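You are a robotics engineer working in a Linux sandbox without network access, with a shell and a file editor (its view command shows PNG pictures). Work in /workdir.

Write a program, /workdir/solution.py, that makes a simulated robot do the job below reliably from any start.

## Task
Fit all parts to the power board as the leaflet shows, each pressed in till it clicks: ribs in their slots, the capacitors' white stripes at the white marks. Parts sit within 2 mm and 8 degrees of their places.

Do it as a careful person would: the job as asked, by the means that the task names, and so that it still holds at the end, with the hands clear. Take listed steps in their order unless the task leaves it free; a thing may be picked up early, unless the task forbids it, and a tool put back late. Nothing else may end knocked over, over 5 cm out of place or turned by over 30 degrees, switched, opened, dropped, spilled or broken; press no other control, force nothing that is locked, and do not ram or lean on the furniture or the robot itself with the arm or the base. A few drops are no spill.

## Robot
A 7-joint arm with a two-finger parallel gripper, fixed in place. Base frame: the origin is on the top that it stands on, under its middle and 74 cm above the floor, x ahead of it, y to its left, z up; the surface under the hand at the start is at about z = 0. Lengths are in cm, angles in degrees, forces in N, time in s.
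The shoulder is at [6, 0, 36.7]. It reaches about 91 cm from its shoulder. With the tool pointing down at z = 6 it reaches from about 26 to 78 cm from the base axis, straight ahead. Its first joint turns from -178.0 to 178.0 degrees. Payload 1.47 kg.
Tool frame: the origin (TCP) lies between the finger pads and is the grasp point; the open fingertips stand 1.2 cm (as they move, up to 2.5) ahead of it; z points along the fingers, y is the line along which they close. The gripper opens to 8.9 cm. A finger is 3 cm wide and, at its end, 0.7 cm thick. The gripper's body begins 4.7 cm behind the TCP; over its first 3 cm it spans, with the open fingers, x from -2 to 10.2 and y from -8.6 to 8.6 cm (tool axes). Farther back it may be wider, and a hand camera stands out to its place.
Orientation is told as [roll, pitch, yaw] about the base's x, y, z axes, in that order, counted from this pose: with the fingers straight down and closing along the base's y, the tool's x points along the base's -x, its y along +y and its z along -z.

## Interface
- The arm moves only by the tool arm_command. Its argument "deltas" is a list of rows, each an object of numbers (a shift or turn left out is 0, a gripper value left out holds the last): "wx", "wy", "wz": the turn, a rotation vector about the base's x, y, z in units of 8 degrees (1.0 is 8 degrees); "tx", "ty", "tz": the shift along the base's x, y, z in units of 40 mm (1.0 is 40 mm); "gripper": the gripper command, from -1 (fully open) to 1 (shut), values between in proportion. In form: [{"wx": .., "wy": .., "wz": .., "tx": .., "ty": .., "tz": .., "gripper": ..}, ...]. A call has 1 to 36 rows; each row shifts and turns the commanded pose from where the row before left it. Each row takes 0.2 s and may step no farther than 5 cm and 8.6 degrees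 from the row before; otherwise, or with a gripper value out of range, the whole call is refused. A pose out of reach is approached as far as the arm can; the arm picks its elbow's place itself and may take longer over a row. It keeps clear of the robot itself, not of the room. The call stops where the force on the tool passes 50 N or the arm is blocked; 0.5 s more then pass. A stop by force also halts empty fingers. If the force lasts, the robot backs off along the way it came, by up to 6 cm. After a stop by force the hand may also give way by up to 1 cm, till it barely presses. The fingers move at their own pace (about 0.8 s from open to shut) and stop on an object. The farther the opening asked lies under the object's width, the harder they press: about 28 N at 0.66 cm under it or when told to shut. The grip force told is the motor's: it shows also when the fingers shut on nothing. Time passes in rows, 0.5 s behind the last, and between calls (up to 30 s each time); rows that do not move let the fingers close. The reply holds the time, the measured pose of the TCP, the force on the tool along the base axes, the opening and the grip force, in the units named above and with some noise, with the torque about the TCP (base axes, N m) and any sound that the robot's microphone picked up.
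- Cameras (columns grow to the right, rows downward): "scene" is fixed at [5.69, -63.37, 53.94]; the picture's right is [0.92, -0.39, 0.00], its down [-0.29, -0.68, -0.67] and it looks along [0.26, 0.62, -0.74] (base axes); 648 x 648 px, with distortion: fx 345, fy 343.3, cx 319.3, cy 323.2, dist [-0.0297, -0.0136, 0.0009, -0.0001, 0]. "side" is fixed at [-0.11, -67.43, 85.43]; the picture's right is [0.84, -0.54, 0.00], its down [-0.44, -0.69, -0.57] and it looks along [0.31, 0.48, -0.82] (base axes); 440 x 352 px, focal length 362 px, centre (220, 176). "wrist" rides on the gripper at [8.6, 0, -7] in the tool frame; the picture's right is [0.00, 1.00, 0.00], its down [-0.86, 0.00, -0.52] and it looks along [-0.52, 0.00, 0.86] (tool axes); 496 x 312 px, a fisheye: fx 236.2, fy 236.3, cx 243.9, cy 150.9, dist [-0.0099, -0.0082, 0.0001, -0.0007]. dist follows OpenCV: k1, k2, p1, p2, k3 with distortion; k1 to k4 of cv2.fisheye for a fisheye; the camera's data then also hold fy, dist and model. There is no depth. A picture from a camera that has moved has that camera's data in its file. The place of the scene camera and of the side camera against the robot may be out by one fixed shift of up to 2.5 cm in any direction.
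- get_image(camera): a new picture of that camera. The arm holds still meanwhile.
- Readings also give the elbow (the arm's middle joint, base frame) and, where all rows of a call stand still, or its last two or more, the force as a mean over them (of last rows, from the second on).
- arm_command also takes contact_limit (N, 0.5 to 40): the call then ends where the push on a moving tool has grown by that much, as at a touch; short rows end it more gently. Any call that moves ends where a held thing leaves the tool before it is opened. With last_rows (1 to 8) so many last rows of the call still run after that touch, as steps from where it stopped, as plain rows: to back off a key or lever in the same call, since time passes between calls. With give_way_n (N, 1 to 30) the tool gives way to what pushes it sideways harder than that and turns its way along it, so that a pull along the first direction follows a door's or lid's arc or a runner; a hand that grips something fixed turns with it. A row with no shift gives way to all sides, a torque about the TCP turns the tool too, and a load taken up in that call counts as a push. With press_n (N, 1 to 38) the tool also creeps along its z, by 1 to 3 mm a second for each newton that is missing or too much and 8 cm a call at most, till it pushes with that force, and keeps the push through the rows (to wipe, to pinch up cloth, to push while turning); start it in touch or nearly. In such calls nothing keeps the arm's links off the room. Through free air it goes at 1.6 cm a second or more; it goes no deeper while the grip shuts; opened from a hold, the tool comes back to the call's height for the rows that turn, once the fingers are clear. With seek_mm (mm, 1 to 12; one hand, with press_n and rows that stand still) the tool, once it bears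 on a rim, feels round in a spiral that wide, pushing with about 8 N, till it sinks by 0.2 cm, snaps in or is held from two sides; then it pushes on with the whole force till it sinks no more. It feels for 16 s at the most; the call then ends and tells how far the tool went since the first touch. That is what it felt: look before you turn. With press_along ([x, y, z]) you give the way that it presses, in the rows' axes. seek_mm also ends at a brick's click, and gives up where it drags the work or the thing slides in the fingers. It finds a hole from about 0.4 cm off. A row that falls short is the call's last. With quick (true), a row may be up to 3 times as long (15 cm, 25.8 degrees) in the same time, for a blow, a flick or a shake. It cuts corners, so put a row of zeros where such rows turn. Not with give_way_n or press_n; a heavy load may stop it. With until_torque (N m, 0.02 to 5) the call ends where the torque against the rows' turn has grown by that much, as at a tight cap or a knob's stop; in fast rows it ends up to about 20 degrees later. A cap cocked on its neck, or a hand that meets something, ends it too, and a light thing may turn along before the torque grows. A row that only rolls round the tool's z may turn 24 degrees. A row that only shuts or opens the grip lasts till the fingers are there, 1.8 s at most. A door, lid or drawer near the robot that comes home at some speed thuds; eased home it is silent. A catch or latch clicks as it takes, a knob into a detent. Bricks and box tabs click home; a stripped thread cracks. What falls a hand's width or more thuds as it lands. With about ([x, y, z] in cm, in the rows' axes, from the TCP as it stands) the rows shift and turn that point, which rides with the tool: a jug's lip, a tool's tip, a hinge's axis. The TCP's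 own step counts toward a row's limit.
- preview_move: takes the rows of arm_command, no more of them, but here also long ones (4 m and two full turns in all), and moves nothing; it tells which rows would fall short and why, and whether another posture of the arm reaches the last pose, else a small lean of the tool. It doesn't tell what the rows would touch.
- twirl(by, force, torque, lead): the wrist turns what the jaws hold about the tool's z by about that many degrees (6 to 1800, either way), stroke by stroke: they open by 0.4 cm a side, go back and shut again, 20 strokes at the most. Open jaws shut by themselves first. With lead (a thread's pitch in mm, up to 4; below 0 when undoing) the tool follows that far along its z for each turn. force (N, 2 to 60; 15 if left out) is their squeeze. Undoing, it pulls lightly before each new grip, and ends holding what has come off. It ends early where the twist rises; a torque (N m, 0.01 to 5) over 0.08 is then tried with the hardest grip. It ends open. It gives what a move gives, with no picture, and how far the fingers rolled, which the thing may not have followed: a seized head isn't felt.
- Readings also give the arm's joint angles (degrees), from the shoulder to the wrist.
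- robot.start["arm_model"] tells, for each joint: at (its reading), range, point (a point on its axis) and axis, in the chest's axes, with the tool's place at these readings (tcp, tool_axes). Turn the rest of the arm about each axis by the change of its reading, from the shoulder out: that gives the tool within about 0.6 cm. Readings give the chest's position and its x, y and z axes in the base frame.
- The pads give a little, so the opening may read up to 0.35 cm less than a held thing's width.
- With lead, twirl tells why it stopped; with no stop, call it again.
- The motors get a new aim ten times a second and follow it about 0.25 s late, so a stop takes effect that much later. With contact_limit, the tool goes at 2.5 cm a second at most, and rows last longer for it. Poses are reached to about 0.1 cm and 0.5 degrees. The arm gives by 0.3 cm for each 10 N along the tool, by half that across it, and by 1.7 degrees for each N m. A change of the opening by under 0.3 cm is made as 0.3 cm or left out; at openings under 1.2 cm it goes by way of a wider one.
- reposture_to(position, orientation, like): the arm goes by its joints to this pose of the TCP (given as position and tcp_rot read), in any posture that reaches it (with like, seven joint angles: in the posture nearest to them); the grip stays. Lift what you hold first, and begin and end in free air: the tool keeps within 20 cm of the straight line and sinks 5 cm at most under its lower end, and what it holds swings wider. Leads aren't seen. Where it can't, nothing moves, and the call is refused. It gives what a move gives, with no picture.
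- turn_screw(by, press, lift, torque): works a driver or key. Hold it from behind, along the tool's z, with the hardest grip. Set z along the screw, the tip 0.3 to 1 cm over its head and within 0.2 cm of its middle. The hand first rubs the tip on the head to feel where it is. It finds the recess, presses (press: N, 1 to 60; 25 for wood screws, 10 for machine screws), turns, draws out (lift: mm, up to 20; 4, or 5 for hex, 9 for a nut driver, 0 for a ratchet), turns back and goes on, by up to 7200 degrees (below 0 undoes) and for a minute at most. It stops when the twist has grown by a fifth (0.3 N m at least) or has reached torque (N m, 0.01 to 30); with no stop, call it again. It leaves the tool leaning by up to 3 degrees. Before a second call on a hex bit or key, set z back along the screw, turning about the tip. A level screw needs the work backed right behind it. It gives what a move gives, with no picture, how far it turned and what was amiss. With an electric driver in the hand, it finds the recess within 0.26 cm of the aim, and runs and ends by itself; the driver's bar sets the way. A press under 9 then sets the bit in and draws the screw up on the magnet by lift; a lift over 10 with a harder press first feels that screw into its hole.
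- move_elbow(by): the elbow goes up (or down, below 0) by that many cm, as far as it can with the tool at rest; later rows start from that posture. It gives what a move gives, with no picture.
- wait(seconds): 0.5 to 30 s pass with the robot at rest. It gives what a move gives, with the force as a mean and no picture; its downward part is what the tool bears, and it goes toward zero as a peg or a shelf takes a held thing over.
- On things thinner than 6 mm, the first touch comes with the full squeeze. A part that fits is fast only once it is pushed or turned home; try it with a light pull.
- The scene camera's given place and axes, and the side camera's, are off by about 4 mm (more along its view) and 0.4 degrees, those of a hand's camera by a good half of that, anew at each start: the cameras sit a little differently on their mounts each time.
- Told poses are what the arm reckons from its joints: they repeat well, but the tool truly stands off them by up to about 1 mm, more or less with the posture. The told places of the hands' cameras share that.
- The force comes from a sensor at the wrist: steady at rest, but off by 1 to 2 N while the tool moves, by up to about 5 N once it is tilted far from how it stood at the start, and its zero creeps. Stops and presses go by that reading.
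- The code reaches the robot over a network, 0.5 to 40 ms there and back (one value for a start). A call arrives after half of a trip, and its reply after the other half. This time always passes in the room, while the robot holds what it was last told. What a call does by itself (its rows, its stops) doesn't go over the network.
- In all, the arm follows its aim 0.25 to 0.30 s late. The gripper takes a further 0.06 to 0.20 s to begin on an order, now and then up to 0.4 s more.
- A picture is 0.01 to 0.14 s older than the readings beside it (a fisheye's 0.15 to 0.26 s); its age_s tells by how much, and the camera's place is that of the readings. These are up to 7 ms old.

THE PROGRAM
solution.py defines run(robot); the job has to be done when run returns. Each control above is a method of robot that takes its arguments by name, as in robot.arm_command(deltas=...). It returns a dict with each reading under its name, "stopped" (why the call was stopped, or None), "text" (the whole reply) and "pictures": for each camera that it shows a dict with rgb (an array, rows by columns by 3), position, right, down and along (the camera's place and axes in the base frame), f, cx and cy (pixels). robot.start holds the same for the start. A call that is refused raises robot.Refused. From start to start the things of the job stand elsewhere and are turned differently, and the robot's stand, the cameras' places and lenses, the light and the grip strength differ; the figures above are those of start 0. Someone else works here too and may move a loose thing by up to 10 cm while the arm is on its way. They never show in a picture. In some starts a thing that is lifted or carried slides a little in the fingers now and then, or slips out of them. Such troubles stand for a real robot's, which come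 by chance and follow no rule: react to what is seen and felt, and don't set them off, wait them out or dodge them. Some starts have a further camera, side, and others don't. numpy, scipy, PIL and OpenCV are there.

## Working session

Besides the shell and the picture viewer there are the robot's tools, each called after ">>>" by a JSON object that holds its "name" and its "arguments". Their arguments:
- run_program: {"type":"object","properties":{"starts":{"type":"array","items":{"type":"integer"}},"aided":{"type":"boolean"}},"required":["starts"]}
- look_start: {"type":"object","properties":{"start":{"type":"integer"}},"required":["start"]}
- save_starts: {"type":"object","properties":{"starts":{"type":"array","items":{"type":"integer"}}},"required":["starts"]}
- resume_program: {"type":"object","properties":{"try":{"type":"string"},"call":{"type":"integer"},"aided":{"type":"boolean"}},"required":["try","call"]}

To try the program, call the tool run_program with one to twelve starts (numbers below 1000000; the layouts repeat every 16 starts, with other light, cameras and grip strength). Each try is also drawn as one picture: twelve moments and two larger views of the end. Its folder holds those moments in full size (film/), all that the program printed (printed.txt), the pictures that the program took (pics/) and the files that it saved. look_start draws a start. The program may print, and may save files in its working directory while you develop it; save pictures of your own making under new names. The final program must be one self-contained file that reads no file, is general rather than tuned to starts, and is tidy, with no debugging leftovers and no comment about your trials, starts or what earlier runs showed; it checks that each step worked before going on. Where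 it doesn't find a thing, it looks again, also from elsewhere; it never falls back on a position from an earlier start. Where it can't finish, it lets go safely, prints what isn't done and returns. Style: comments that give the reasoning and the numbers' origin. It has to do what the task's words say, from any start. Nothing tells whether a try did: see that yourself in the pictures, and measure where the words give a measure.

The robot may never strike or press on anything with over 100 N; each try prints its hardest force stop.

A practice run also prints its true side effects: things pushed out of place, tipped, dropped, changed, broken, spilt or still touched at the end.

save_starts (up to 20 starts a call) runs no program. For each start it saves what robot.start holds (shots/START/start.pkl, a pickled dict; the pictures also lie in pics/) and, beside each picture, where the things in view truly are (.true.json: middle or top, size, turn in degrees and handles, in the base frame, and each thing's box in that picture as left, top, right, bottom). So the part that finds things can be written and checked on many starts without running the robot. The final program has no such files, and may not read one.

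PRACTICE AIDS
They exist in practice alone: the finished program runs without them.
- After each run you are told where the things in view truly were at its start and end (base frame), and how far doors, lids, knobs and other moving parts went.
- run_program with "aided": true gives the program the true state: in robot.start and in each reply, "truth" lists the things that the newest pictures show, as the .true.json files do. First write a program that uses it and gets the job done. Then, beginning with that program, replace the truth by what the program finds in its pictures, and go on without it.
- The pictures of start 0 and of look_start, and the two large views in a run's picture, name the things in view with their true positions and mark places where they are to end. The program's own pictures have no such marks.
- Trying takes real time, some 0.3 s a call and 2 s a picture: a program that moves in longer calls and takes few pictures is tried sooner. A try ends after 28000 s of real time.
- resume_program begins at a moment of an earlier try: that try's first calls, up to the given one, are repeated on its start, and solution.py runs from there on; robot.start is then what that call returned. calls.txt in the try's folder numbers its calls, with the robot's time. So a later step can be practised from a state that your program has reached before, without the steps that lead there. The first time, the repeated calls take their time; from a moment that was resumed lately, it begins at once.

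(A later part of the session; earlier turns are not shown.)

```bash
cd /workdir/dev; (OMP_NUM_THREADS=1 python3 t70.py /tmp/r.pkl 015_start{2,4,7,8} 016_start{16,21,25,27,30,31} 014_start{1,6,12} > /tmp/t70.out 2>&1 &) ; cat src/45_parts.py src/70_job.py
```

```text
# --------------------------------------------------------------------- finding parts

class Blob:
    """Something of a part's colour that hasn't been made out."""

    def __init__(self, hue, place, strength):
        self.hue, self.place, self.strength = hue, place, strength
        self.solid = tube(*place[:2], (0, max(place[2] + 2, 3)), 2.4, GREY)
        self.real = strength > (0.2 if hue == "black" else 0.08)        # shadows pass for a weak black


class Part:
    """A part. sure: what it is and which way round are beyond doubt. studied: it's known well
    enough to be taken. doubted: how often a last look hasn't borne that out. socket: the
    one that it has been pressed into."""

    def __init__(self, kind, T, sure):
        self.kind, self.T, self.sure = kind, T, sure
        self.studied, self.doubted, self.socket = False, 0, None


def sightings(views, known, unreadable, centre, radius):
    """Blobs, strongest first: where the views agree on a colour that no known solid explains.

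    unreadable(hue) gives the solids before which that colour means nothing.
    """
    cell, model = 0.4 if radius < 20 else 0.6, Model(known)
    span = np.arange(-radius, radius, cell)
    points = centre * [1, 1, 0] + np.stack(np.meshgrid(span, span, np.arange(0.4, 6.8, cell), indexing="ij"), -1)
    votes, counts = np.zeros((2, len(HUES)) + points.shape[:3], np.float32)
    for view in views:
        whole, image = Patch(view), blur(view.image, 0.7)
        depth, faces = whole.render(model, np.eye(4))
        pixel = view.sample(np.arange(depth.size).reshape(depth.shape), points, 0)
        seen = view.open_sight().ravel()[pixel] & (np.linalg.norm(points - whole.origin, axis=-1) < depth.ravel()[pixel])
        per_cm = view.focal[0] / max(whole.origin[2], 12)
        for n, hue in enumerate(HUES):
            explained = hue_mask(model.colours, hue)[faces] & (faces >= 0) | np.isfinite(whole.depth_of(unreadable(hue)))
            explained = grow(explained, 1 + 0.25 * per_cm)
            coloured = hue_mask(image, hue) & ~explained
            coloured = ~grow(~grow(coloured, 0.5 * per_cm), 0.5 * per_cm)       # over ribs, lids and sheen
            telling = seen & ~explained.ravel()[pixel]
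            votes[n] += telling & coloured.ravel()[pixel]
            counts[n] += telling
    blobs = []
    for hue, share in zip(HUES, votes / (counts + 0.4)):
        filled = ndimage.gaussian_filter(share ** 3, 0.7 / cell, mode="constant")
        peaks = (filled == ndimage.maximum_filter(filled, int(3 / cell))) & (filled > 0.04)
        blobs += [Blob(hue, place, strength) for place, strength in zip(points[peaks], filled[peaks])]
    return sorted(blobs, key=lambda blob: -blob.strength)


def watching(views, model, T, others, cell, slack=0.3, way=Match):
    """Matches for the views that show the pose T, in cells of about that size (cm)."""
    views = [view for view in views if view.inside(view.project(T[:3, 3]), 8)]
    steps = [max(1, round(cell * view.focal[0] / apart(view.T, T)[0])) for view in views]
    return [way(view, model, T, others, step, 1 + (step > 1 or cell < 0.06), slack) for view, step in zip(views, steps)]


def alike(kind, A, B):
    """Whether two poses come to the same. A lying capacitor may roll as it likes, and
    which end of a terminal block is its top is settled by screws_seen."""
    if kind is CAPACITOR and lean(A[:3, 2]) > 45:
        return A[:3, 2] @ B[:3, 2] > 0.85
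    same = [pose()] + [pose(yaw=180)] * kind.twofold + [END_OVER_END] * (kind in TERMINALS)
    return min(apart(A, B @ other)[1] for other in same) < 30


END_OVER_END = pose(rotation=turn(Y, 180))


def screws_seen(views, kind, T, others):
    """Above 0 where T has a terminal block's screws at the right end, below 0 if at the other.

    The least green fifth of an end is 0.2 as green as the rest with screws, 0.85 without.
    """
    strip = np.stack(np.meshgrid(np.linspace(-1, 1, 15) * (kind.half[0] - 0.25), np.linspace(-0.3, 0.3, 5), 1.5), -1)
    evidence = 0
    for view in views:
        facing = unit(view.T[:3, 3] - T[:3, 3]) @ T[:3, 2]
        points = carry(T, strip.reshape(-1, 3) * np.sign(facing))
        front = view.sample(Patch(view).depth_of(others + view.hand), points, 0)
        if abs(facing) > 0.35 and np.all(front > np.linalg.norm(points - view.T[:3, 3], axis=1) - 0.3):
            r, g, b = np.moveaxis(blur(view.image, 0.5), -1, 0)
            least, most = np.percentile(view.sample((2 * g - r - b) / (r + g + b + 20), points), (20, 85))
            if most > 0.25:
                evidence += np.sign(facing) * (abs(facing) - 0.25) * (0.58 - max(least, 0) / most)
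    return evidence


RESTING = [turn(Z, yaw) @ face for yaw in range(0, 360, 30)
           for face in (turn(X, 0), turn(X, 90), turn(X, -90), turn(X, 180), turn(Y, 90), turn(Y, -90))]
SPINS = {CAPACITOR: [turn(Z, yaw) @ turn(X, flip) for yaw in range(0, 360, 20) for flip in (0, 180)],
         CHOKE: [turn(Y, roll) for roll in range(0, 360, 30)]}
FITS = 0.48     # a part in its true pose has a share of 0.1 to 0.45, in a false one mostly over 0.55


def improve(guesses, matches, softens):
    """Align each guess (kind, pose); gives the distinct results as (kind, fit), best first."""
    fits, distinct = [], []
    for kind, T in guesses:
        for match in matches:
            match.model = kind
        fit = align(matches, T, softens)
        fit.left += 4 * max(-0.3 - carry(fit.T, kind.points)[:, 2].min(), 0)     # nothing sinks into the table
        fits.append((kind, fit))
    for kind, fit in sorted(fits, key=lambda f: f[1].left):
        if not any(kind is other and alike(kind, fit.T, kept.T) for other, kept in distinct):
            distinct.append((kind, fit))
    return distinct


def leading(fits, count):
    return [(kind, fit.T) for kind, fit in fits[:count]]


def rough_guesses(views, kinds, place, others, way):
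    """The likeliest kinds and poses near a place, from every way that they could rest."""
    anything = Kind("part", (2.7, 2.7, 2.3), kinds[0].hue, [tube(0, 0, (-2.3, 2.3), 2.7, GREY)], (0, 0, 0))
    matches = watching(views, anything, pose(place), others, 0.25, 0.5, way)
    guesses = [(kind, pose((*place[:2], max(place[2], np.abs(R[2]) @ kind.half)), R)) for kind in kinds for R in RESTING]
    fits = improve(guesses, matches, (2, 1, 0.5))
    return leading(improve(leading(fits, 14), matches, np.repeat((1, 0.5, 0), 3)), 3)


def recognise(views, kinds, guesses, others):
    """The first guess has the outline right, but the part may be any way round within it.
    Gives the part that explains the views best and its share, or 1 if it can't be real."""
    kind, T = guesses[0]
    guesses = guesses + [(other, T @ pose(kind.core - R @ other.core, R))
                         for other in kinds if np.abs(other.half - kind.half).max() < 0.6
                         for R in SPINS.get(other, QUARTER_TURNS) if abs(np.abs(R[2]) @ other.half - kind.half[2]) < 0.7]
    matches = [m for way in (Match, Outline) for m in watching(views, kind, T, others, 0.14, 0.6, way)]
    fits = improve(leading(improve(guesses, matches, (0.5, 0)), 4), matches, (0.5, 0, 0, 0, 0))
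    kind, T = leading(fits, 1)[0]
    sure = len(fits) == 1 or fits[1][1].left > fits[0][1].left + 0.4
    if kind in TERMINALS:
        screws = screws_seen(views, kind, T, others)
        T, sure = T if screws > 0 else T @ END_OVER_END, sure and abs(screws) > 0.07
    fit = align(watching(views, kind, T, others, 0.07), T, (0.5, 0, 0, 0))
    # A deep shadow or another black thing can pass for a relay, but never fits as sharply.
    real = -0.5 < fit.T[2, 3] < 8.5 and (fit.edges > 0.72 and fit.share < 0.38 if kind is RELAY else fit.edges > 0.3)
    return Part(kind, fit.T, sure and fit.share < FITS and fit.area > 6), fit.share if real else 1


def steadied(kind, T, floor):
    """The pose made exactly level, if it's within a fit's error of resting flat on the floor
    (a lying choke or card never does), else None."""
    k = np.abs(T[2, :3]).argmax()
    up, height = T[:3, k] * np.sign(T[2, k]), kind.half[k]
    if kind is CAPACITOR and k < 2:
        up = unit(Z - T[2, 2] * T[:3, 2])
    if lean(up) > 5 or abs(T[2, 3] - floor - height) > 0.3 or k < 2 and kind in (CHOKE, *CARDS):
        return None
    return nudged(T, np.r_[0, 0, floor + height - T[2, 3], np.cross(up, Z)])


UNTURNED = belief([0.5, 0.5, 0.5, 0.05, 0.05, 0.05])
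CLOSING_IN = (2, 1, 1, 0.5, 0, 0, 0)


def weighed(view, believed, seen, spread):
    """The shift from a believed place, whose covariance is spread, that one picture warrants;
    and how far the two lie apart across the line of sight. Along that line a picture tells next
    to nothing: a part that looks 3 % small seems 0.4 cm further off."""
    sight, shift = unit(believed - view.T[:3, 3]), seen - believed
    noise = 0.08 ** 2 * np.eye(3) + 0.6 ** 2 * np.outer(sight, sight)
    return spread @ np.linalg.solve(spread + noise, shift), np.linalg.norm(np.cross(sight, shift))


# ------------------------------------------------------------------------------ job

REACH = 93      # the fingertips get no further from the shoulder


class Job:
    def __init__(self, robot):
        self.arm = Arm(robot)
        self.bench = Bench(self.arm, Eye(self.arm))
        self.planner, self.hand = Planner(self.bench), Hand(self.bench)

    def examine(self, place, radius=9):
        try:
            self.bench.examine(place, radius)
        except Trouble as trouble:
            print("No close look:", trouble)

    def lead(self, kind):
        """The likeliest blob for a kind of part that hasn't been examined, or None."""
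        bench, centre = self.bench, self.bench.places[BOARD][:3, 3]
        blobs = [blob for blob in bench.blobs if blob.hue == kind.hue and across(blob.place, centre) < OURS - 2
                 and np.linalg.norm(blob.place - self.arm.chain.shoulder) < REACH
                 and all(across(blob.place, place) > 3 for place in bench.examined)]

        def promise(blob):      # what lies far off is more likely another job's; a nest's shade looks black
            far = across(blob.place, centre)
            shade = blob.hue == "black" and bench.nest_at(blob.place, KINDS) is not None
            return blob.strength - far / 100 - max(far - 40, 0) / 20 - max(blob.place[2] - 3.5, 0) / 10 - 0.2 * shade

        return max(blobs, default=None, key=promise)

    def wedged(self, kind):
        """Plain blobs for a kind of part that a close look couldn't make out, and that lie against something."""
        bench = self.bench
        return [blob for blob in bench.blobs if blob.hue == kind.hue and blob.strength > 0.4
                and across(blob.place, bench.places[BOARD][:3, 3]) < 40
                and any(across(blob.place, place) < 3 for place in bench.examined)
                and bench.room(without=[blob]).height(blob.place, 3) > 0]

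    def shove(self, thing, place):
        """Push a part or blob out from its neighbours and look at it anew; tells whether it could."""
        bench, push = self.bench, self.planner.shove(thing, place)
        if push:
            self.hand.shove(*push[:2])
            bench.parts = [part for part in bench.parts if part is not thing]
            bench.blobs = [blob for blob in bench.blobs if blob is not thing] + [Blob("black", push[2], 1)]
            self.examine(push[2])
        return bool(push)

    def choose(self, socket):
        """The best move towards filling a socket. It looks on while what it knows is awkward."""
        bench, kind, vain, shoves, searches = self.bench, socket.kind, 0, 0, 0
        for _ in range(30):
            parts = [part for part in bench.loose() if part.kind is kind]
            moves = list(filter(None, (self.planner.next_move(part, socket) for part in parts)))
            # What has fallen on the board is in the way, and goes first.
            move = min(moves, default=None,
                       key=lambda m: m.cost + 2 * (not m.part.sure) - 20 * bench.over_board(m.part.T[:3, 3]))
            missing = sum(s.kind is kind for s in BOARD.sockets) - sum(part.kind is kind for part in bench.parts)
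            blob = self.lead(kind)
            if not parts and shoves < 2 and any(self.shove(thing, thing.place) for thing in self.wedged(kind)):
                shoves += 1
            elif missing > 0 and blob and vain < 4 and (move is None or move.cost > 11 and blob.real):
                self.examine(blob.place)
                vain += sum(part.kind is kind for part in bench.loose()) <= len(parts)
            elif move and move.part.studied:
                return move
            elif move:
                move.part.studied = True
                self.examine(move.part.T[:3, 3])
            elif parts:
                return self.make_room(parts, socket)
            elif searches < 2:
                bench.search()
                vain, searches = 0, searches + 1
            else:
                break
        raise Trouble("it's nowhere to be seen")

    def make_room(self, parts, socket):
        """A move that takes a neighbour out of the way of one of these parts."""
        bench = self.bench
        for part in parts:
            place = part.T[:3, 3]
            move = self.planner.next_move(part, socket, [b for b in bench.blobs if across(b.place, place) < 6])
            if move:
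                return move
            for other in sorted(bench.loose(), key=lambda other: across(other.T[:3, 3], place))[1:]:
                if across(other.T[:3, 3], place) < 9 and self.planner.next_move(part, socket, [other]):
                    move = self.planner.lay_aside(other, bench.room(without=[other]))
                    if move:
                        return move
        if not any(self.shove(part, part.T[:3, 3]) for part in parts):
            self.examine(parts[0].T[:3, 3])
        raise Trouble("the fingers can't get at it")

    def fill(self, socket):
        """Move after move till the socket holds its part; gives that part."""
        hand, stuck = self.hand, 0
        for _ in range(20):
            move = None
            try:
                move = self.choose(socket)
                hand.take(move)
                if move.goal.final:
                    hand.insert(move.goal)
                    return move.part
                hand.set_down(move.goal)
            except Trouble as trouble:
                print(f"{socket.kind.name}: {trouble}")
                stuck += move is None
                if stuck > 3:
                    break
                if move:
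                    self.recover(move, isinstance(trouble, Moved))
        raise Trouble(f"the {socket.kind.name} can't be fitted")

    def empty_hand(self):
        """Put what is held where it's safe, let go, and rise."""
        arm, hand, part = self.arm, self.hand, self.hand.part
        if hand.holds():
            arm.glide(shifted(arm.tool, 2 * Z), pace=0.5, contact_limit=10, rest=1)
            for goal in itertools.islice(self.planner.parkings(part, hand.hold, hand.origin), 3):
                try:
                    hand.set_down(goal)
                except Trouble as trouble:
                    print("Can't put it there:", trouble)
                if not hand.holds():
                    break
            else:
                arm.glide(shifted(arm.tool, -arm.tool[2, 3] * Z), pace=0.5, contact_limit=3)
        if hand.part:
            part.T = arm.tool @ hand.hold
            part.T[2, 3] = self.bench.room().height(part.T[:3, 3]) + part.kind.half.min()
        hand.let_go()

    def recover(self, move, moved):
        """Empty the hand and look at what has become of the part; at the whole table,
        if a block may have been moved."""
        bench, part, held = self.bench, move.part, self.hand.part
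        touched = not part.studied
        if touched or not moved:
            self.planner.failed.append((self.hand.origin.T if held else part.T) @ move.G)
        self.empty_hand()
        part.sure, part.studied = part.sure and not touched, False
        self.examine(part.T[:3, 3], 12.5)
        if moved and (held or part not in bench.parts and bench.nest_at(part.T[:3, 3], [part.kind])):
            bench.search()

    def align_stripe(self, part):
        """Check a seated capacitor's stripe against the mark, and turn it if it's over 3.5 degrees off."""
        bench, seat = self.bench, part.T
        for _ in range(4):
            try:
                part.T = bench.read_stripe(part)
                if apart(part.T, seat)[1] < 3.5:
                    return
                move = self.planner.seat(part, part.socket, bench.room(without=[part]))
                if move:
                    self.hand.twist(move)
            except Trouble as trouble:
                print("capacitor:", trouble)
                self.hand.let_go()

    def inspect(self):
        """See that every part is still home; feel for those that don't show it plainly."""
        bench, views = self.bench, []
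        for x in (-5, 5, 0):
            views.append(bench.eye.look_at(carry(bench.places[BOARD], (x, 0, 4)), bench.room(), views, distances=(22, 27)))
        for part in [part for part in bench.parts if part.socket]:
            fit = bench.refit(part, views, 0.3)
            if (fit.share > FITS + 0.15 or apart(fit.T, part.T)[0] > 0.3) and not self.hand.press_home(part):
                part.socket = None

    def run(self):
        self.bench.survey()
        for socket in BOARD.sockets:
            part = self.fill(socket)
            if part.kind is CAPACITOR:
                self.align_stripe(part)
        self.inspect()

    def finish(self):
        """Leave the hand empty and clear, and tell what isn't done."""
        self.empty_hand()
        self.arm.glide(shifted(self.arm.aim, 8 * Z))
        fitted = [part.socket for part in self.bench.parts]
        left = [socket.kind.name for socket in BOARD.sockets if socket not in fitted]
        print("Not fitted: " + ", ".join(left) if left else "All parts are fitted.")


def run(robot):
    job = Job(robot)
    try:
        job.run()
    except (Trouble, robot.Refused) as trouble:
        print("Stopped:", trouble)
    job.finish()
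```

```bash
cd /workdir/dev; cat src/60_hand.py
```

```text
# ------------------------------------------------------------------------- handling

class Hand:
    """Takes, carries, sets down and presses. hold: the held part's pose in the tool frame.
    doubt: by how much its height may be off, once it has slid. origin: where it was taken from."""

    def __init__(self, bench):
        self.bench, self.arm, self.eye = bench, bench.arm, bench.eye
        self.part = self.hold = self.width = self.doubt = self.origin = None

    def holds(self):
        return self.part is not None and self.arm.width > 0.5 * self.width

    def last_look(self, part):
        """The shift to where the part is seen from just over it; it may have been moved meanwhile."""
        view, others = self.eye.snap(), self.bench.solids(without=part)
        matches = watching([view], part.kind, part.T, others, 0.05, 0.6)
        if not matches:
            return 0 * Z
        fit = align(matches, part.T, CLOSING_IN, (part.T, UNTURNED))
        shift, aside = weighed(view, part.T[:3, 3], fit.T[:3, 3], np.diag([0.15, 0.15, 0.04]) ** 2)
        # A part in its place gives a share under 0.55 and lies under 0.4 aside. One that
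        # has been found there again after such a doubt just shows badly from here.
        lenience = 0.15 * part.doubted
        if fit.share > 0.6 + lenience or fit.edges < 0.38 - lenience or aside > 0.45 + lenience:
            part.doubted += 1
            raise Moved("it isn't where it was")
        if part.kind in TERMINALS and lean(part.T[:3, 2]) < 20 and screws_seen([view], part.kind, fit.T, others) < -0.05:
            raise Trouble("it stands on its head")
        return shift * [1, 1, 0]

    def grasp(self, move):
        arm, bench, part = self.arm, self.bench, move.part
        tool = part.T @ move.G
        rise = rise_from(part, tool)
        arm.opening = opening_for(move.width, move.margin)
        arm.travel(shifted(tool, rise), bench.room())
        part.T = shifted(part.T, self.last_look(part))
        tool = part.T @ move.G
        arm.must(arm.glide(shifted(tool, 0.8 * rise), rest=1))
        part.studied = False
        if arm.glide(tool, pace=0.5, contact_limit=6, rest=1):
            raise Trouble("the fingers met something")
        arm.settle(tool)
        arm.set_opening(0)
        if abs(arm.width - move.width) > 0.3 + 0.03 * move.width:
            gripped = arm.width
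            arm.set_opening(max(opening_for(move.width, move.margin), gripped + 0.4))
            raise Trouble(f"the grip is {gripped:.2f} wide, not {move.width:.2f}")
        # The pads centre it and square it up; what is off in their plane stays so.
        planned, axis = inverse(move.G), move.G[2, :3] * (part.kind is CAPACITOR)
        off = offset(inverse(arm.tool) @ part.T, planned)
        bench.parts.remove(part)
        self.part, self.width, self.doubt = part, arm.width, 0
        self.set_hold(nudged(planned, off * [1, 0, 1, 0, 1, 0] + np.r_[0, 0, 0, axis * (axis @ off[3:])]))

    def take(self, move):
        arm, part = self.arm, move.part
        self.grasp(move)
        self.origin = self.bench.nest_at(part.T[:3, 3], [part.kind]) or Goal(part.T)
        self.origin.T = part.T
        limit = 35 if self.origin.fixture is BOARD else 14      # a socket grips, and the board is fixed
        arm.must(arm.glide(shifted(arm.aim, 2.4 * Z), pace=0.4, contact_limit=limit, rest=1))

    def set_hold(self, hold):
        self.hold, self.arm.load = hold, carry(hold, self.part.kind.points)

    def check_hold(self, view):
        """See how the part sits in the fingers: it may have slid down or tipped in the pads' plane.
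        A single picture easily mistakes how it's tipped, so only a clear gain counts for that."""
        if not self.holds():
            raise Trouble("it has slipped out")
        kind, tool = self.part.kind, self.arm.tool
        T, axes, up = tool @ self.hold, tool[:3, :3], way_out(tool)
        matches = watching([view], kind, T, self.bench.solids(), 0.05, 2.4)
        starts = [shifted(T, -slide * up) for slide in (0, 0.7, 1.4, 2.1)]
        fit = min((align(matches, start, CLOSING_IN, (start, UNTURNED)) for start in starts),
                  key=lambda fit: fit.left + 0.5 * np.sum(np.cross(up, (fit.T - T)[:3, 3]) ** 2))
        tipped = align(matches, fit.T, CLOSING_IN, (fit.T, belief([0.5, 0.5, 0.5, 0.05, 15, 0.05], axes)))
        if apart(tipped.T, T)[1] > 7 and tipped.left < 0.8 * fit.left:
            fit = tipped
        gripped = axes @ np.diag([0.12, 0.02, 0.12]) ** 2 @ axes.T
        shift, aside = weighed(view, T[:3, 3], fit.T[:3, 3], gripped)
        slide = weighed(view, T[:3, 3], fit.T[:3, 3], 3 * gripped + np.outer(up, up))[0]
        slid = aside > 0.28 and slide @ up < -0.25
        # A card shows only its edge, which tells less than the look before the grasp did.
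        if fit.share < FITS + 0.12 and (slid or kind not in CARDS):
            self.set_hold(inverse(tool) @ pose(T[:3, 3] + (slide if slid else shift), (fit.T if fit is tipped else T)[:3, :3]))
            self.doubt = max(self.doubt, 0.4 * slid)
        return fit, tipped, aside

    def check_socket(self, view, goal):
        """The goal as this picture shows it, which cancels the arm's own error at this posture."""
        place, at = self.bench.places[goal.fixture], goal.socket.floor[:3, 3]
        near = Model(goal.fixture.frame + [solid for socket in goal.fixture.sockets
                                           if across(socket.floor[:3, 3], at) < 7.5 for solid in socket.solids])
        others = self.bench.solids(without=goal.fixture) + moved(self.part.kind.solids, self.arm.tool @ self.hold)
        match = Match(view, near, place, others, slack=1)
        steady = belief([0.15, 0.15, 0.03, 0.05, 0.05, 0.3])
        fit, other = (align([match], T, CLOSING_IN[1:], (T, steady), True) for T in (place, match.slid_into_place(place, 0.8)))
        fit = other if other.edges > fit.edges + 0.04 else fit
        if goal.fixture is not BOARD and fit.edges < 0.3:       # in its place it gives over 0.4
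            raise Moved("the block isn't where it was")
        T = fit.T @ inverse(place) @ goal.T
        return shifted(goal.T, (T - goal.T)[:3, 3] * [1, 1, 0]), fit

    def approach(self, goal):
        """Bring the part down on its goal till it touches; gives the goal's pose as seen from there."""
        arm, room = self.arm, self.bench.room()
        rim = goal.socket.kind.depth if goal.socket else 0
        arm.travel(shifted(goal.T, (rim + 1.5) * Z) @ inverse(self.hold), room)
        for _ in range(3):
            view, before, arm.zero = self.eye.snap(), self.hold, arm.force
            self.check_hold(view)
            T = self.check_socket(view, goal)[0] if goal.socket else goal.T
            shift, tip = apart(self.hold, before)
            if shift < 0.3 and tip < 4:
                break
            arm.must(arm.glide(shifted(T, (rim + 1.5) * Z) @ inverse(self.hold), rest=1))
        if not room.takes_hand((T @ inverse(self.hold))[None], self.width, self.width + 0.3, 0)[0]:
            raise Trouble("the way it sits in the fingers leaves them no room")
        over = shifted(T, (rim + 0.5) * Z) @ inverse(self.hold)
        if not arm.glide(over, pace=0.4, contact_limit=4, rest=1):
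            arm.settle(over)
            arm.glide(shifted(arm.aim, -(rim + 1.3) * Z), pace=0.15, contact_limit=3)
        if not self.holds():
            raise Trouble("it has slipped out")
        return T

    def height_over(self, T):
        return (self.arm.tool @ self.hold)[2, 3] - T[2, 3]

    def works_in(self, T, force, width):
        """Whether a part that has touched a socket gets inside: pushed straight, else by feeling
        round, width mm wide. Inside, it rests on the catch, at most 0.7 over its seat."""
        arm, clicks, touched = self.arm, self.arm.clicks, self.height_over(T)
        arm.press(force)
        inside = arm.clicks > clicks or self.height_over(T) < max(min(touched - 0.3, 0.72 + self.doubt), 0.4 - self.doubt)
        if not inside:
            sank = "sank" in (arm.press(force, seek_mm=width) or "")
            inside = arm.clicks > clicks or self.height_over(T) < (1.0 if sank else 0.72) + self.doubt * sank
        arm.press(1)
        return inside

    def enter(self, goal):
        """Bring the part into its socket or nest, or on to the table; gives the goal's true pose.
        A block stands loose, and a hard push or a wide spiral would drag it along."""
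        arm, kind = self.arm, self.part.kind
        for force, width in ((14, 3), (14, 5), (14, 7)) if goal.final else ((6, 2), (6, 3), (6, 3)):
            T = self.approach(goal)
            if not goal.final and self.height_over(T) < 0.7 or goal.socket and self.works_in(T, force, width):
                return T
            arm.must(arm.glide(shifted(arm.aim, (kind.depth + 1 - self.height_over(T)) * Z), pace=0.5))
        raise Trouble("it doesn't go down there")

    def set_down(self, goal):
        part = self.part
        part.T = self.enter(goal)
        # A part that was misread touches down too early or too late. What stands flat stays
        # as it's put; a capacitor may lean in its nest, and anything may roll.
        part.sure &= abs(self.height_over(part.T)) < 0.3
        part.studied = part.sure and goal.T[2, 2] > 0.99 and part.kind is not CAPACITOR
        part.doubted = 0
        self.let_go()

    def let_go(self):
        """Open as far as there is room, and rise."""
        arm, rise = self.arm, 5 * way_out(self.arm.tool)
        if self.part:
            rise = rise_from(self.part, arm.tool)
            margin = margins_at(self.bench.room(), arm.tool[None], np.round([arm.width], 1))[0]
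            arm.set_opening(opening_for(arm.width, margin))
            self.bench.parts.append(self.part)
        self.part = arm.load = None
        arm.glide(shifted(arm.aim, rise), pace=0.8, rest=1)

    def insert(self, goal):
        """Into the board's socket, and home. At 25 to 33 N a part slides in the grip; what
        needs more is pressed with the fingertips."""
        arm, part, clicks = self.arm, self.part, self.arm.clicks
        T = self.enter(goal)
        if arm.clicks == clicks:
            arm.bear_down(38, (T @ inverse(self.hold))[2, 3] - 0.15)
        part.T = self.bench.places[BOARD] @ goal.socket.seat
        self.let_go()
        if arm.clicks == clicks and not self.press_home(part):
            raise Trouble("it doesn't go home")
        part.socket = goal.socket

    def press_home(self, part):
        """Press on its top with the shut fingertips (a card's edge must lie across their seam).
        Tells whether it's home: it clicks, or its top is felt to be where it belongs."""
        arm, room, clicks = self.arm, self.bench.room(without=[part]), self.arm.clicks
        top = carry(part.T, part.kind.half[2] * Z)
        yaws = (90, 270, 60, 120, 240, 300) if part.kind in CARDS else range(0, 360, 30)
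        tools = np.array([pose(top + tip_reach(0) * Z, part.T[:3, :3] @ turn(Z, yaw) @ DOWN) for yaw in yaws])
        costs = np.interp(margins_at(room, tools, np.zeros(len(tools))), MARGINS, TIGHTNESS)
        costs += [arm.chain.best(tool, room, arm.joints)[1] for tool in tools]
        tool = tools[costs.argmin()]
        arm.set_opening(0)
        arm.travel(shifted(tool, 1.8 * Z), self.bench.room())
        arm.settle(shifted(tool, 1.8 * Z))
        arm.zero = arm.force
        there = bool(arm.glide(shifted(arm.aim, -2.2 * Z), pace=0.2, contact_limit=3))
        if there:
            arm.bear_down(42, tool[2, 3] - 0.4)
        home = there and (arm.clicks > clicks or abs(arm.tool[2, 3] - tool[2, 3]) < 0.25)
        arm.glide(shifted(arm.aim, 3 * Z), pace=0.8, rest=1)
        return home

    def shove(self, first, last):
        arm = self.arm
        arm.set_opening(0)
        arm.travel(shifted(first, 5 * Z), self.bench.room())
        if not arm.glide(first, pace=0.5, contact_limit=4, rest=1):
            arm.glide(last, pace=0.5, contact_limit=6, rest=1)
        arm.glide(shifted(arm.aim, 6 * Z + unit((first - last)[:3, 3])), pace=1.0, rest=1)

    def twist(self, move):
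        """Turn a capacitor in its socket."""
        part = move.part
        self.grasp(move)
        part.T = pose(part.T[:3, 3], move.goal.T[:3, :3])
        self.arm.must(self.arm.follow(line(self.arm.aim, part.T @ inverse(self.hold), swing=2), rest=2))
        part.T = move.goal.T
        self.let_go()
```

```bash
cd /workdir/dev; cat src/55_plan.py src/35_eye.py
```

```text
# ------------------------------------------------------------------------- planning

@functools.lru_cache(maxsize=None)
def grasps_of(kind):
    """The ways to hold a kind of part: the tool's poses in its frame, the widths, and costs.

    Both pads must bear, well inside their edges, on the widest thing between them. A wide
    patch near the part's middle holds best; pins and blades are a last resort.
    """
    points, found = skin(kind.solids, 0.2), []
    for closing, first, extra in ((X, Z, 0), (Z, X, 1.5), (Y, Z, 0))[:3 - (kind is CAPACITOR)]:
        for angle in range(0, 360, 15):
            ahead = turn(closing, angle) @ first
            R = np.array([np.cross(closing, ahead), closing, ahead]).T
            x, y, z = (points @ R).T
            for side, deep in itertools.product(np.linspace(-1.2, 1.2, 5), np.arange(-1.5, 2.2, 0.2)):
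                within = np.minimum(np.minimum(1.5 - np.abs(x - side), deep - z), z - deep + 3.8)
                if within.max() < 0.2:
                    continue
                faces = y[within > -0.12].min(), y[within > -0.12].max()
                patches = [np.c_[x, z][(within > 0.15) & (np.abs(y - face) < 0.04)] for face in faces]
                if min(map(len, patches)) < 4:
                    continue
                hold, middles = min(np.sqrt(p.var(0).sum()) for p in patches), [p.mean(0) for p in patches]
                if hold > 0.22 and across(*middles) < 0.6:
                    width, middle = faces[1] - faces[0], np.mean(middles, 0)
                    G = pose(R @ (side, np.mean(faces), deep - tip_reach(width)), R)
                    cost = extra + 0.6 / hold + 0.2 * np.linalg.norm(middle) + 0.4 * abs(side - middle[0])
                    found += [(G @ pose(yaw=flip), round(width, 1), cost) for flip in (0, 180)]
    return tuple(np.array(column) for column in zip(*found))


def roll_of(part):
    """The turn about its axis that brings a lying capacitor's y up."""
    return pose(yaw=heading(part.T[2, :2]) - 90 if part.kind is CAPACITOR else 0)


def grasps_on(part):
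    """A capacitor is round: lying, it's held about level; on end, from any side."""
    G, widths, costs = grasps_of(part.kind)
    if part.kind is not CAPACITOR:
        return G, widths, costs
    if abs(part.T[2, 2]) < 0.9:
        spins = [(roll_of(part) @ pose(yaw=yaw), abs(yaw) / 20) for yaw in (0, -20, 20)]
    else:
        steep = G[:, 2, 2] * np.sign(part.T[2, 2]) < (-0.8 if part.T[2, 2] > 0 else -0.4)
        G, widths, costs = G[steep], widths[steep], costs[steep]
        spins = [(pose(yaw=yaw), 0) for yaw in range(0, 180, 15)]
    return (np.vstack([spin @ G for spin, _ in spins]), np.tile(widths, len(spins)),
            np.hstack([costs + extra for _, extra in spins]))


MARGINS, TIGHTNESS = (0, 0.1, 0.25, 0.4, 0.6), (1e3, 2.5, 0.9, 0.3, 0)      # cm, and what each costs


def opening_for(width, margin):
    return width + 2 * margin + 0.3


def margins_at(room, tools, widths):
    """The widest margin that the hand keeps at each pose, opened by as much; 0 for none."""
    kept = np.zeros(len(tools))
    for width in np.unique(widths):
        left = np.flatnonzero(widths == width)
        for margin in MARGINS[1:]:
            left = left[room.takes_hand(tools[left], width, opening_for(width, margin), margin)]
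            kept[left] = margin
    return kept


def way_out(tool):
    """The steepest way up along which the pads keep their distance from a part's sides."""
    return unit(Z - tool[2, 1] * tool[:3, 1])


def rise_from(part, tool):
    """The shift that takes the fingertips from a grasp to 1.2 cm over the part."""
    tips = carry(tool, hand_points(2.0, 2.0)[0])[:, 2].min()
    return max(3, carry(part.T, part.kind.points)[:, 2].max() + 1.2 - tips) * way_out(tool)


class Move:
    """A grasp G (the tool in the part's frame) with its margin, and the goal that it serves."""

    def __init__(self, cost, part, G, width, margin, goal):
        self.cost, self.part, self.G, self.width, self.margin, self.goal = cost, part, G, width, margin, goal


class Planner:
    """Chooses grasps and goals. failed: tool poses at which a grasp has gone wrong."""

    def __init__(self, bench):
        self.bench, self.chain, self.failed = bench, bench.arm.chain, []

    def effort(self, tool, room):
        posture, cost = self.chain.best(tool, room, step=8.0)
        if posture is not None and posture[3] > 130:    # a folded arm must also be able to rise
            cost = max(cost, self.chain.best(shifted(tool, 5 * Z), room, step=8.0)[1])
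        return cost / 2

    def next_move(self, part, socket, without=()):
        """Into the socket if it stands upright; else stand it up; else lay it where that can be done."""
        room = self.bench.room(without=(part, *without))
        move = self.seat(part, socket, room) if lean(part.T[:3, 2]) < 20 else None
        if move is None:
            move = self.choose(part, self.stands(part, room), room, base=4)
        return self.lay_aside(part, room) if move is None or move.cost > 13 and self.lay_aside(part, room) else move

    def seat(self, part, socket, room):
        seat = self.bench.places[BOARD] @ socket.seat
        seats = [Goal(seat @ pose(yaw=yaw), 0, BOARD, socket, True) for yaw in (0, 180)[:1 + part.kind.twofold]]
        return self.choose(part, seats, room, steepest=31)

    def parkings(self, part, hold, origin):
        """Goals at which a part that is in the hand can be got rid of, its old place first."""
        room, grasp = self.bench.room(), (inverse(hold)[None], np.round([self.bench.arm.width], 1), np.zeros(1))
        part.T = self.bench.arm.tool @ hold
        for goals in itertools.chain([[origin], self.stands(part, room)], self.beds(part, room)):
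            move = self.choose(part, goals, room, grasps=grasp)
            if move:
                yield move.goal

    def lay_aside(self, part, room):
        moves = [self.choose(part, goals, room, base=8) for goals in self.beds(part, room)]
        return min(filter(None, moves), key=lambda move: move.cost, default=None)

    def stands(self, part, room):
        """Places to stand a part up. A capacitor is too unsteady on its pins without a ring round it."""
        if part.kind is not CAPACITOR:
            return [Goal(pose(spot + part.kind.half[2] * Z, yaw=yaw), cost / 2)
                    for spot, cost in self.bench.spots(room) for yaw in range(0, 360, 30)]
        goals = []
        for fixture, place in self.bench.places.items():
            for socket in fixture.sockets:
                seat = place @ socket.seat
                empty = room.height(seat[:3, 3], 1.0) < seat[2, 3] - 1 and across(seat[:3, 3], part.T[:3, 3]) > 1
                if socket.kind is CAPACITOR and empty:
                    above = min(self.effort(pose(seat[:3, 3] + 3 * Z, turn(Z, yaw) @ DOWN), room) for yaw in (0, 120, 240))
                    cost = min(above, 5) + 4 * (fixture is BOARD)
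                    goals += [Goal(seat @ pose(yaw=yaw), cost, fixture, socket) for yaw in range(0, 360, 24)]
        return goals

    def beds(self, part, room):
        """For each side that a part can lie on, places where a leaning hand can take it up."""
        spots = self.bench.spots(room)
        sides = [(turn(X, 90), 0), (turn(X, -90), 1.5 * (part.kind.rib is not None)), (turn(Y, 90), 1.5), (turn(Y, -90), 1.5)]
        for R, extra in sides[:2] if part.kind in (CHOKE, *CARDS) else sides:
            goals, height = [], -(part.kind.points @ R[2]).min()
            for (spot, cost), yaw in itertools.product(spots, range(0, 360, 45)):
                T = pose(spot + height * Z, turn(Z, yaw) @ R)
                leaning = pose(spot + 3 * Z, turn(Z, heading(-T[:3, 2])) @ turn(Y, -58) @ DOWN)
                goals.append(Goal(T @ inverse(roll_of(part)), extra + cost / 2 + self.effort(leaning, room)))
            yield goals

    def shove(self, thing, place):
        """The easiest push with the shut fingertips that brings a wedged part or blob out on to
        the open table: the tool's poses before and after it, and the thing's new place. Or None."""
        bench, foot = self.bench, place * [1, 1, 0]
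        room = bench.room(without=[thing] + [blob for blob in bench.blobs if across(blob.place, place) < 2.5])
        out = unit((foot - self.chain.shoulder) * [1, 1, 0])
        cheapest, push = 8, None
        for far, yaw in itertools.product((5, 7.5, 10), range(0, 360, 10)):
            way = turn(Z, yaw) @ X
            track = foot + np.outer(np.linspace(1, far, 12), way)
            if room.height(track, 0.9).any() or room.height(track[-1], 3) or not bench.bare[plan_cell(track[-1])]:
                continue
            for height, spin, slant in itertools.product((0.8, 1.3, 1.8), (90, 270), (0, -20, 20, -40, 40)):
                R = turn(np.cross(Z, out), slant) @ turn(Z, yaw + spin) @ DOWN
                tools = np.array([pose(foot + along * way + height * Z - tip_reach(0) * R[:, 2], R)
                                  for along in np.linspace(-4.4, far - 2.2, 20)])
                cost = far / 5 + height + abs(slant) / 40
                if cost < cheapest and room.takes_hand(tools, 0, 0, 0.25).all():
                    cost += max(self.effort(tools[n], room) for n in (0, -1))
                    if cost < cheapest:
                        cheapest, push = cost, (tools[0], tools[-1], track[-1] + 1.5 * Z)
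        return push

    def choose(self, part, goals, room, steepest=70, base=0, grasps=None):
        """The cheapest move to one of the goals (which all lean alike), or None."""
        if not goals:
            return None
        G, widths, costs = grasps or grasps_on(part)
        leans = [lean(-(T @ G)[:, :3, 2]) for T in (part.T, goals[0].T)]
        able = (leans[0] < 70) & (leans[1] < steepest) & (np.abs((part.T @ G)[:, 2, 1]) < 0.65)
        costs = base + costs + (leans[0] / 60) ** 2 + (leans[1] / 10 if steepest < 45 else (leans[1] / 45) ** 2)
        G, widths, costs = G[able], widths[able], costs[able]
        tools = part.T @ G
        margins = margins_at(room, tools, widths)
        for n in np.flatnonzero((margins > 0) & (np.abs(tools[:, 2, 1]) > 0.1)):
            path = line(tools[n], shifted(tools[n], 3 * way_out(tools[n])), 1.0)
            margins[n] = min(margins[n], margins_at(room, path, np.full(len(path), widths[n])).min())
        costs += np.interp(margins, MARGINS, TIGHTNESS)
        for tool in self.failed:
            near = np.linalg.norm(tools[:, :3, 3] - tool[:3, 3], axis=1) < 2.5
            costs += 2 * (near & (np.einsum("nij,ij->n", tools[:, :3, :3], tool[:3, :3]) > 2.88))
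        # Grasps that point the same way cost the arm about the same.
        ways = np.unique(np.round(G[:, :3, :3], 2).reshape(-1, 9) + 0.0, axis=0, return_inverse=True)[1].ravel()
        for way in np.unique(ways[margins > 0]):
            same = np.flatnonzero(ways == way)
            costs[same] += self.effort(tools[same[costs[same].argmin()]], room)
        best = Move(100, *[None] * 5)
        for goal in sorted(goals, key=lambda goal: goal.cost):
            left, tried = np.flatnonzero(costs + goal.cost < best.cost), set()
            totals = costs[left] + goal.cost + np.interp(margins_at(room, goal.T @ G[left], widths[left]), MARGINS, TIGHTNESS)
            for total, n in sorted(zip(totals, left)):
                if total < best.cost and ways[n] not in tried:
                    tried.add(ways[n])
                    total += self.effort(goal.T @ G[n], room)
                    if total < best.cost:
                        best = Move(total, part, G[n], widths[n], margins[n], goal)
        return best if best.part else None


def looking(target, distance, yaw, slant, above=0.0):
    """The tool pose whose camera sees a point from a distance, along a line that runs towards
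    yaw and is slant off the vertical, `above` degrees over the picture's middle."""
    sight = turn(Z, yaw) @ turn(Y, -slant) @ -Z
    R = turn(Z, yaw) @ turn(Y, 31 - slant - above) @ DOWN       # the camera leans in by 31 degrees
    return pose(np.asarray(target) - distance * sight - R @ CAMERA[:3, 3], R)


class Eye:
    """The hand's camera, with what has been found out about its colours and its mount."""

    def __init__(self, arm):
        self.arm, self.gain, self.mount = arm, 1.0, np.eye(4)

    def snap(self):
        view = View(self.arm.robot.get_image(camera="wrist")["pictures"]["wrist"], self.mount, self.gain)
        width = self.arm.width
        view.hand = moved(finger_solids(width, width) + bulk_solids(width)[:5], self.arm.tool)
        return view

    def overlook(self, place, room, furthest=56):
        """A picture of a place from 43 cm up, where the hand passes over the leaflets."""
        foot = self.arm.chain.shoulder * [1, 1, 0]
        out = (place - foot) * [1, 1, 0]
        tools, costs = [], []
        for radius, twist in itertools.product(np.linspace(38, furthest, 4), range(-90, 91, 30)):
            camera = foot + radius * unit(out) + 43 * Z
            tool = looking(place, np.linalg.norm(place - camera), heading(-out) + twist, 0, 2)
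            tilt = np.cross(-Z, unit(place - camera))
            tools.append(shifted(nudged(pose(), np.r_[0, 0, 0, tilt]) @ shifted(tool, -place), place))
            costs.append(abs(radius - np.linalg.norm(out)) / 12 + abs(twist) / 150)
        return self.look_from(np.array(tools), np.array(costs), room)

    def look_at(self, target, room, earlier=(), distances=(17, 22, 28), sides=(), within=0):
        """A close picture of a point, from as new a side as the room and the arm allow;
        if sides are given, from within so many degrees of one of these directions."""
        options = np.array([(distance, yaw, slant, above) for distance in distances for yaw in range(0, 360, 20)
                            for slant, above in ((8, 8), (22, 8), (38, 8), (38, -8), (52, -8))])
        tools = np.array([looking(target, *option) for option in options])
        sights = (tools @ CAMERA)[:, :3, 3] - target
        costs = (options[:, 0] - distances[0]) / 6 + np.abs(options[:, 2] - 38) / 30 + (options[:, 3] < 0) / 3
        for view in earlier:
            costs += 6 * np.maximum(1 - between(sights, view.T[:3, 3] - target) / 65, 0)
        if len(sides):
            costs += np.maximum(np.min([between(sights, side) for side in sides], 0) - within, 0) / 3
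        on_sight = target + sights[:, None] * np.linspace(0.25, 1, 10)[:, None]
        unhidden = np.all(on_sight[..., 2] > room.height(on_sight, 0.9), 1)
        return self.look_from(tools[unhidden], costs[unhidden], room)

    def look_from(self, tools, costs, room):
        """A picture from one of these poses: the cheapest, counting the arm's effort."""
        ranked = []
        for n in sorted(np.flatnonzero(room.takes_hand(tools, WIDEST, WIDEST, 1.3)), key=lambda n: costs[n]):
            if len(ranked) >= 12 and costs[n] > min(ranked)[0] - 0.3:
                break
            effort = self.arm.chain.best(tools[n], room, self.arm.joints, step=8.0)[1]
            if np.isfinite(effort):
                ranked.append((costs[n] + effort / 2, n))
        self.arm.opening = WIDEST
        for _, n in sorted(ranked)[:6]:
            try:
                self.arm.travel(tools[n], room)
                return self.snap()
            except Trouble as trouble:
                print("No view from there:", trouble)
        raise Trouble("can't get a view")

    def calibrate(self, views, board, others):
        """Find the camera's mount: the one with which all views agree on the board's pose."""
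        for within in (1.3, 0.8, 0.4, 0):
            priors = belief([10, 10, 0.03, 0.1, 0.1, 100]), belief([0.3, 0.3, 0.3, 0.4, 0.4, 0.4])
            H = np.kron(np.diag([1, 0]), priors[0]) + np.kron(np.diag([0, 1]), priors[1])
            g = np.r_[priors[0] @ offset(levelled(board), board), priors[1] @ offset(np.eye(4), self.mount)]
            for view in views:
                view.T = view.told @ self.mount
                match = Match(view, BOARD, board, others, slack=0.5 + within)
                start = match.slid_into_place(board, within) if within else board
                fit = align([match], start, np.linspace(1, 0, 6), edges_only=True)
                # The arm's own reckoning adds an error to each view.
                weight = np.linalg.inv(np.linalg.inv(fit.H + np.eye(6)) + np.linalg.inv(RECKONING))
                # A camera that sits further one way sees the board further the other way.
                R, lever = view.T[:3, :3], np.cross(board[:3, 3] - view.T[:3, 3], np.eye(3))
                J = np.hstack([np.eye(6), -np.block([[R, lever @ R], [0 * R, R]])])
                H, g = H + J.T @ weight @ J, g + J.T @ weight @ offset(fit.T, board)
            change = np.linalg.solve(H, g)
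            board, self.mount = nudged(board, change[:6]), nudged(self.mount, change[6:])
        return board


RECKONING = belief([0.04, 0.04, 0.04, 0.08, 0.08, 0.08])
```

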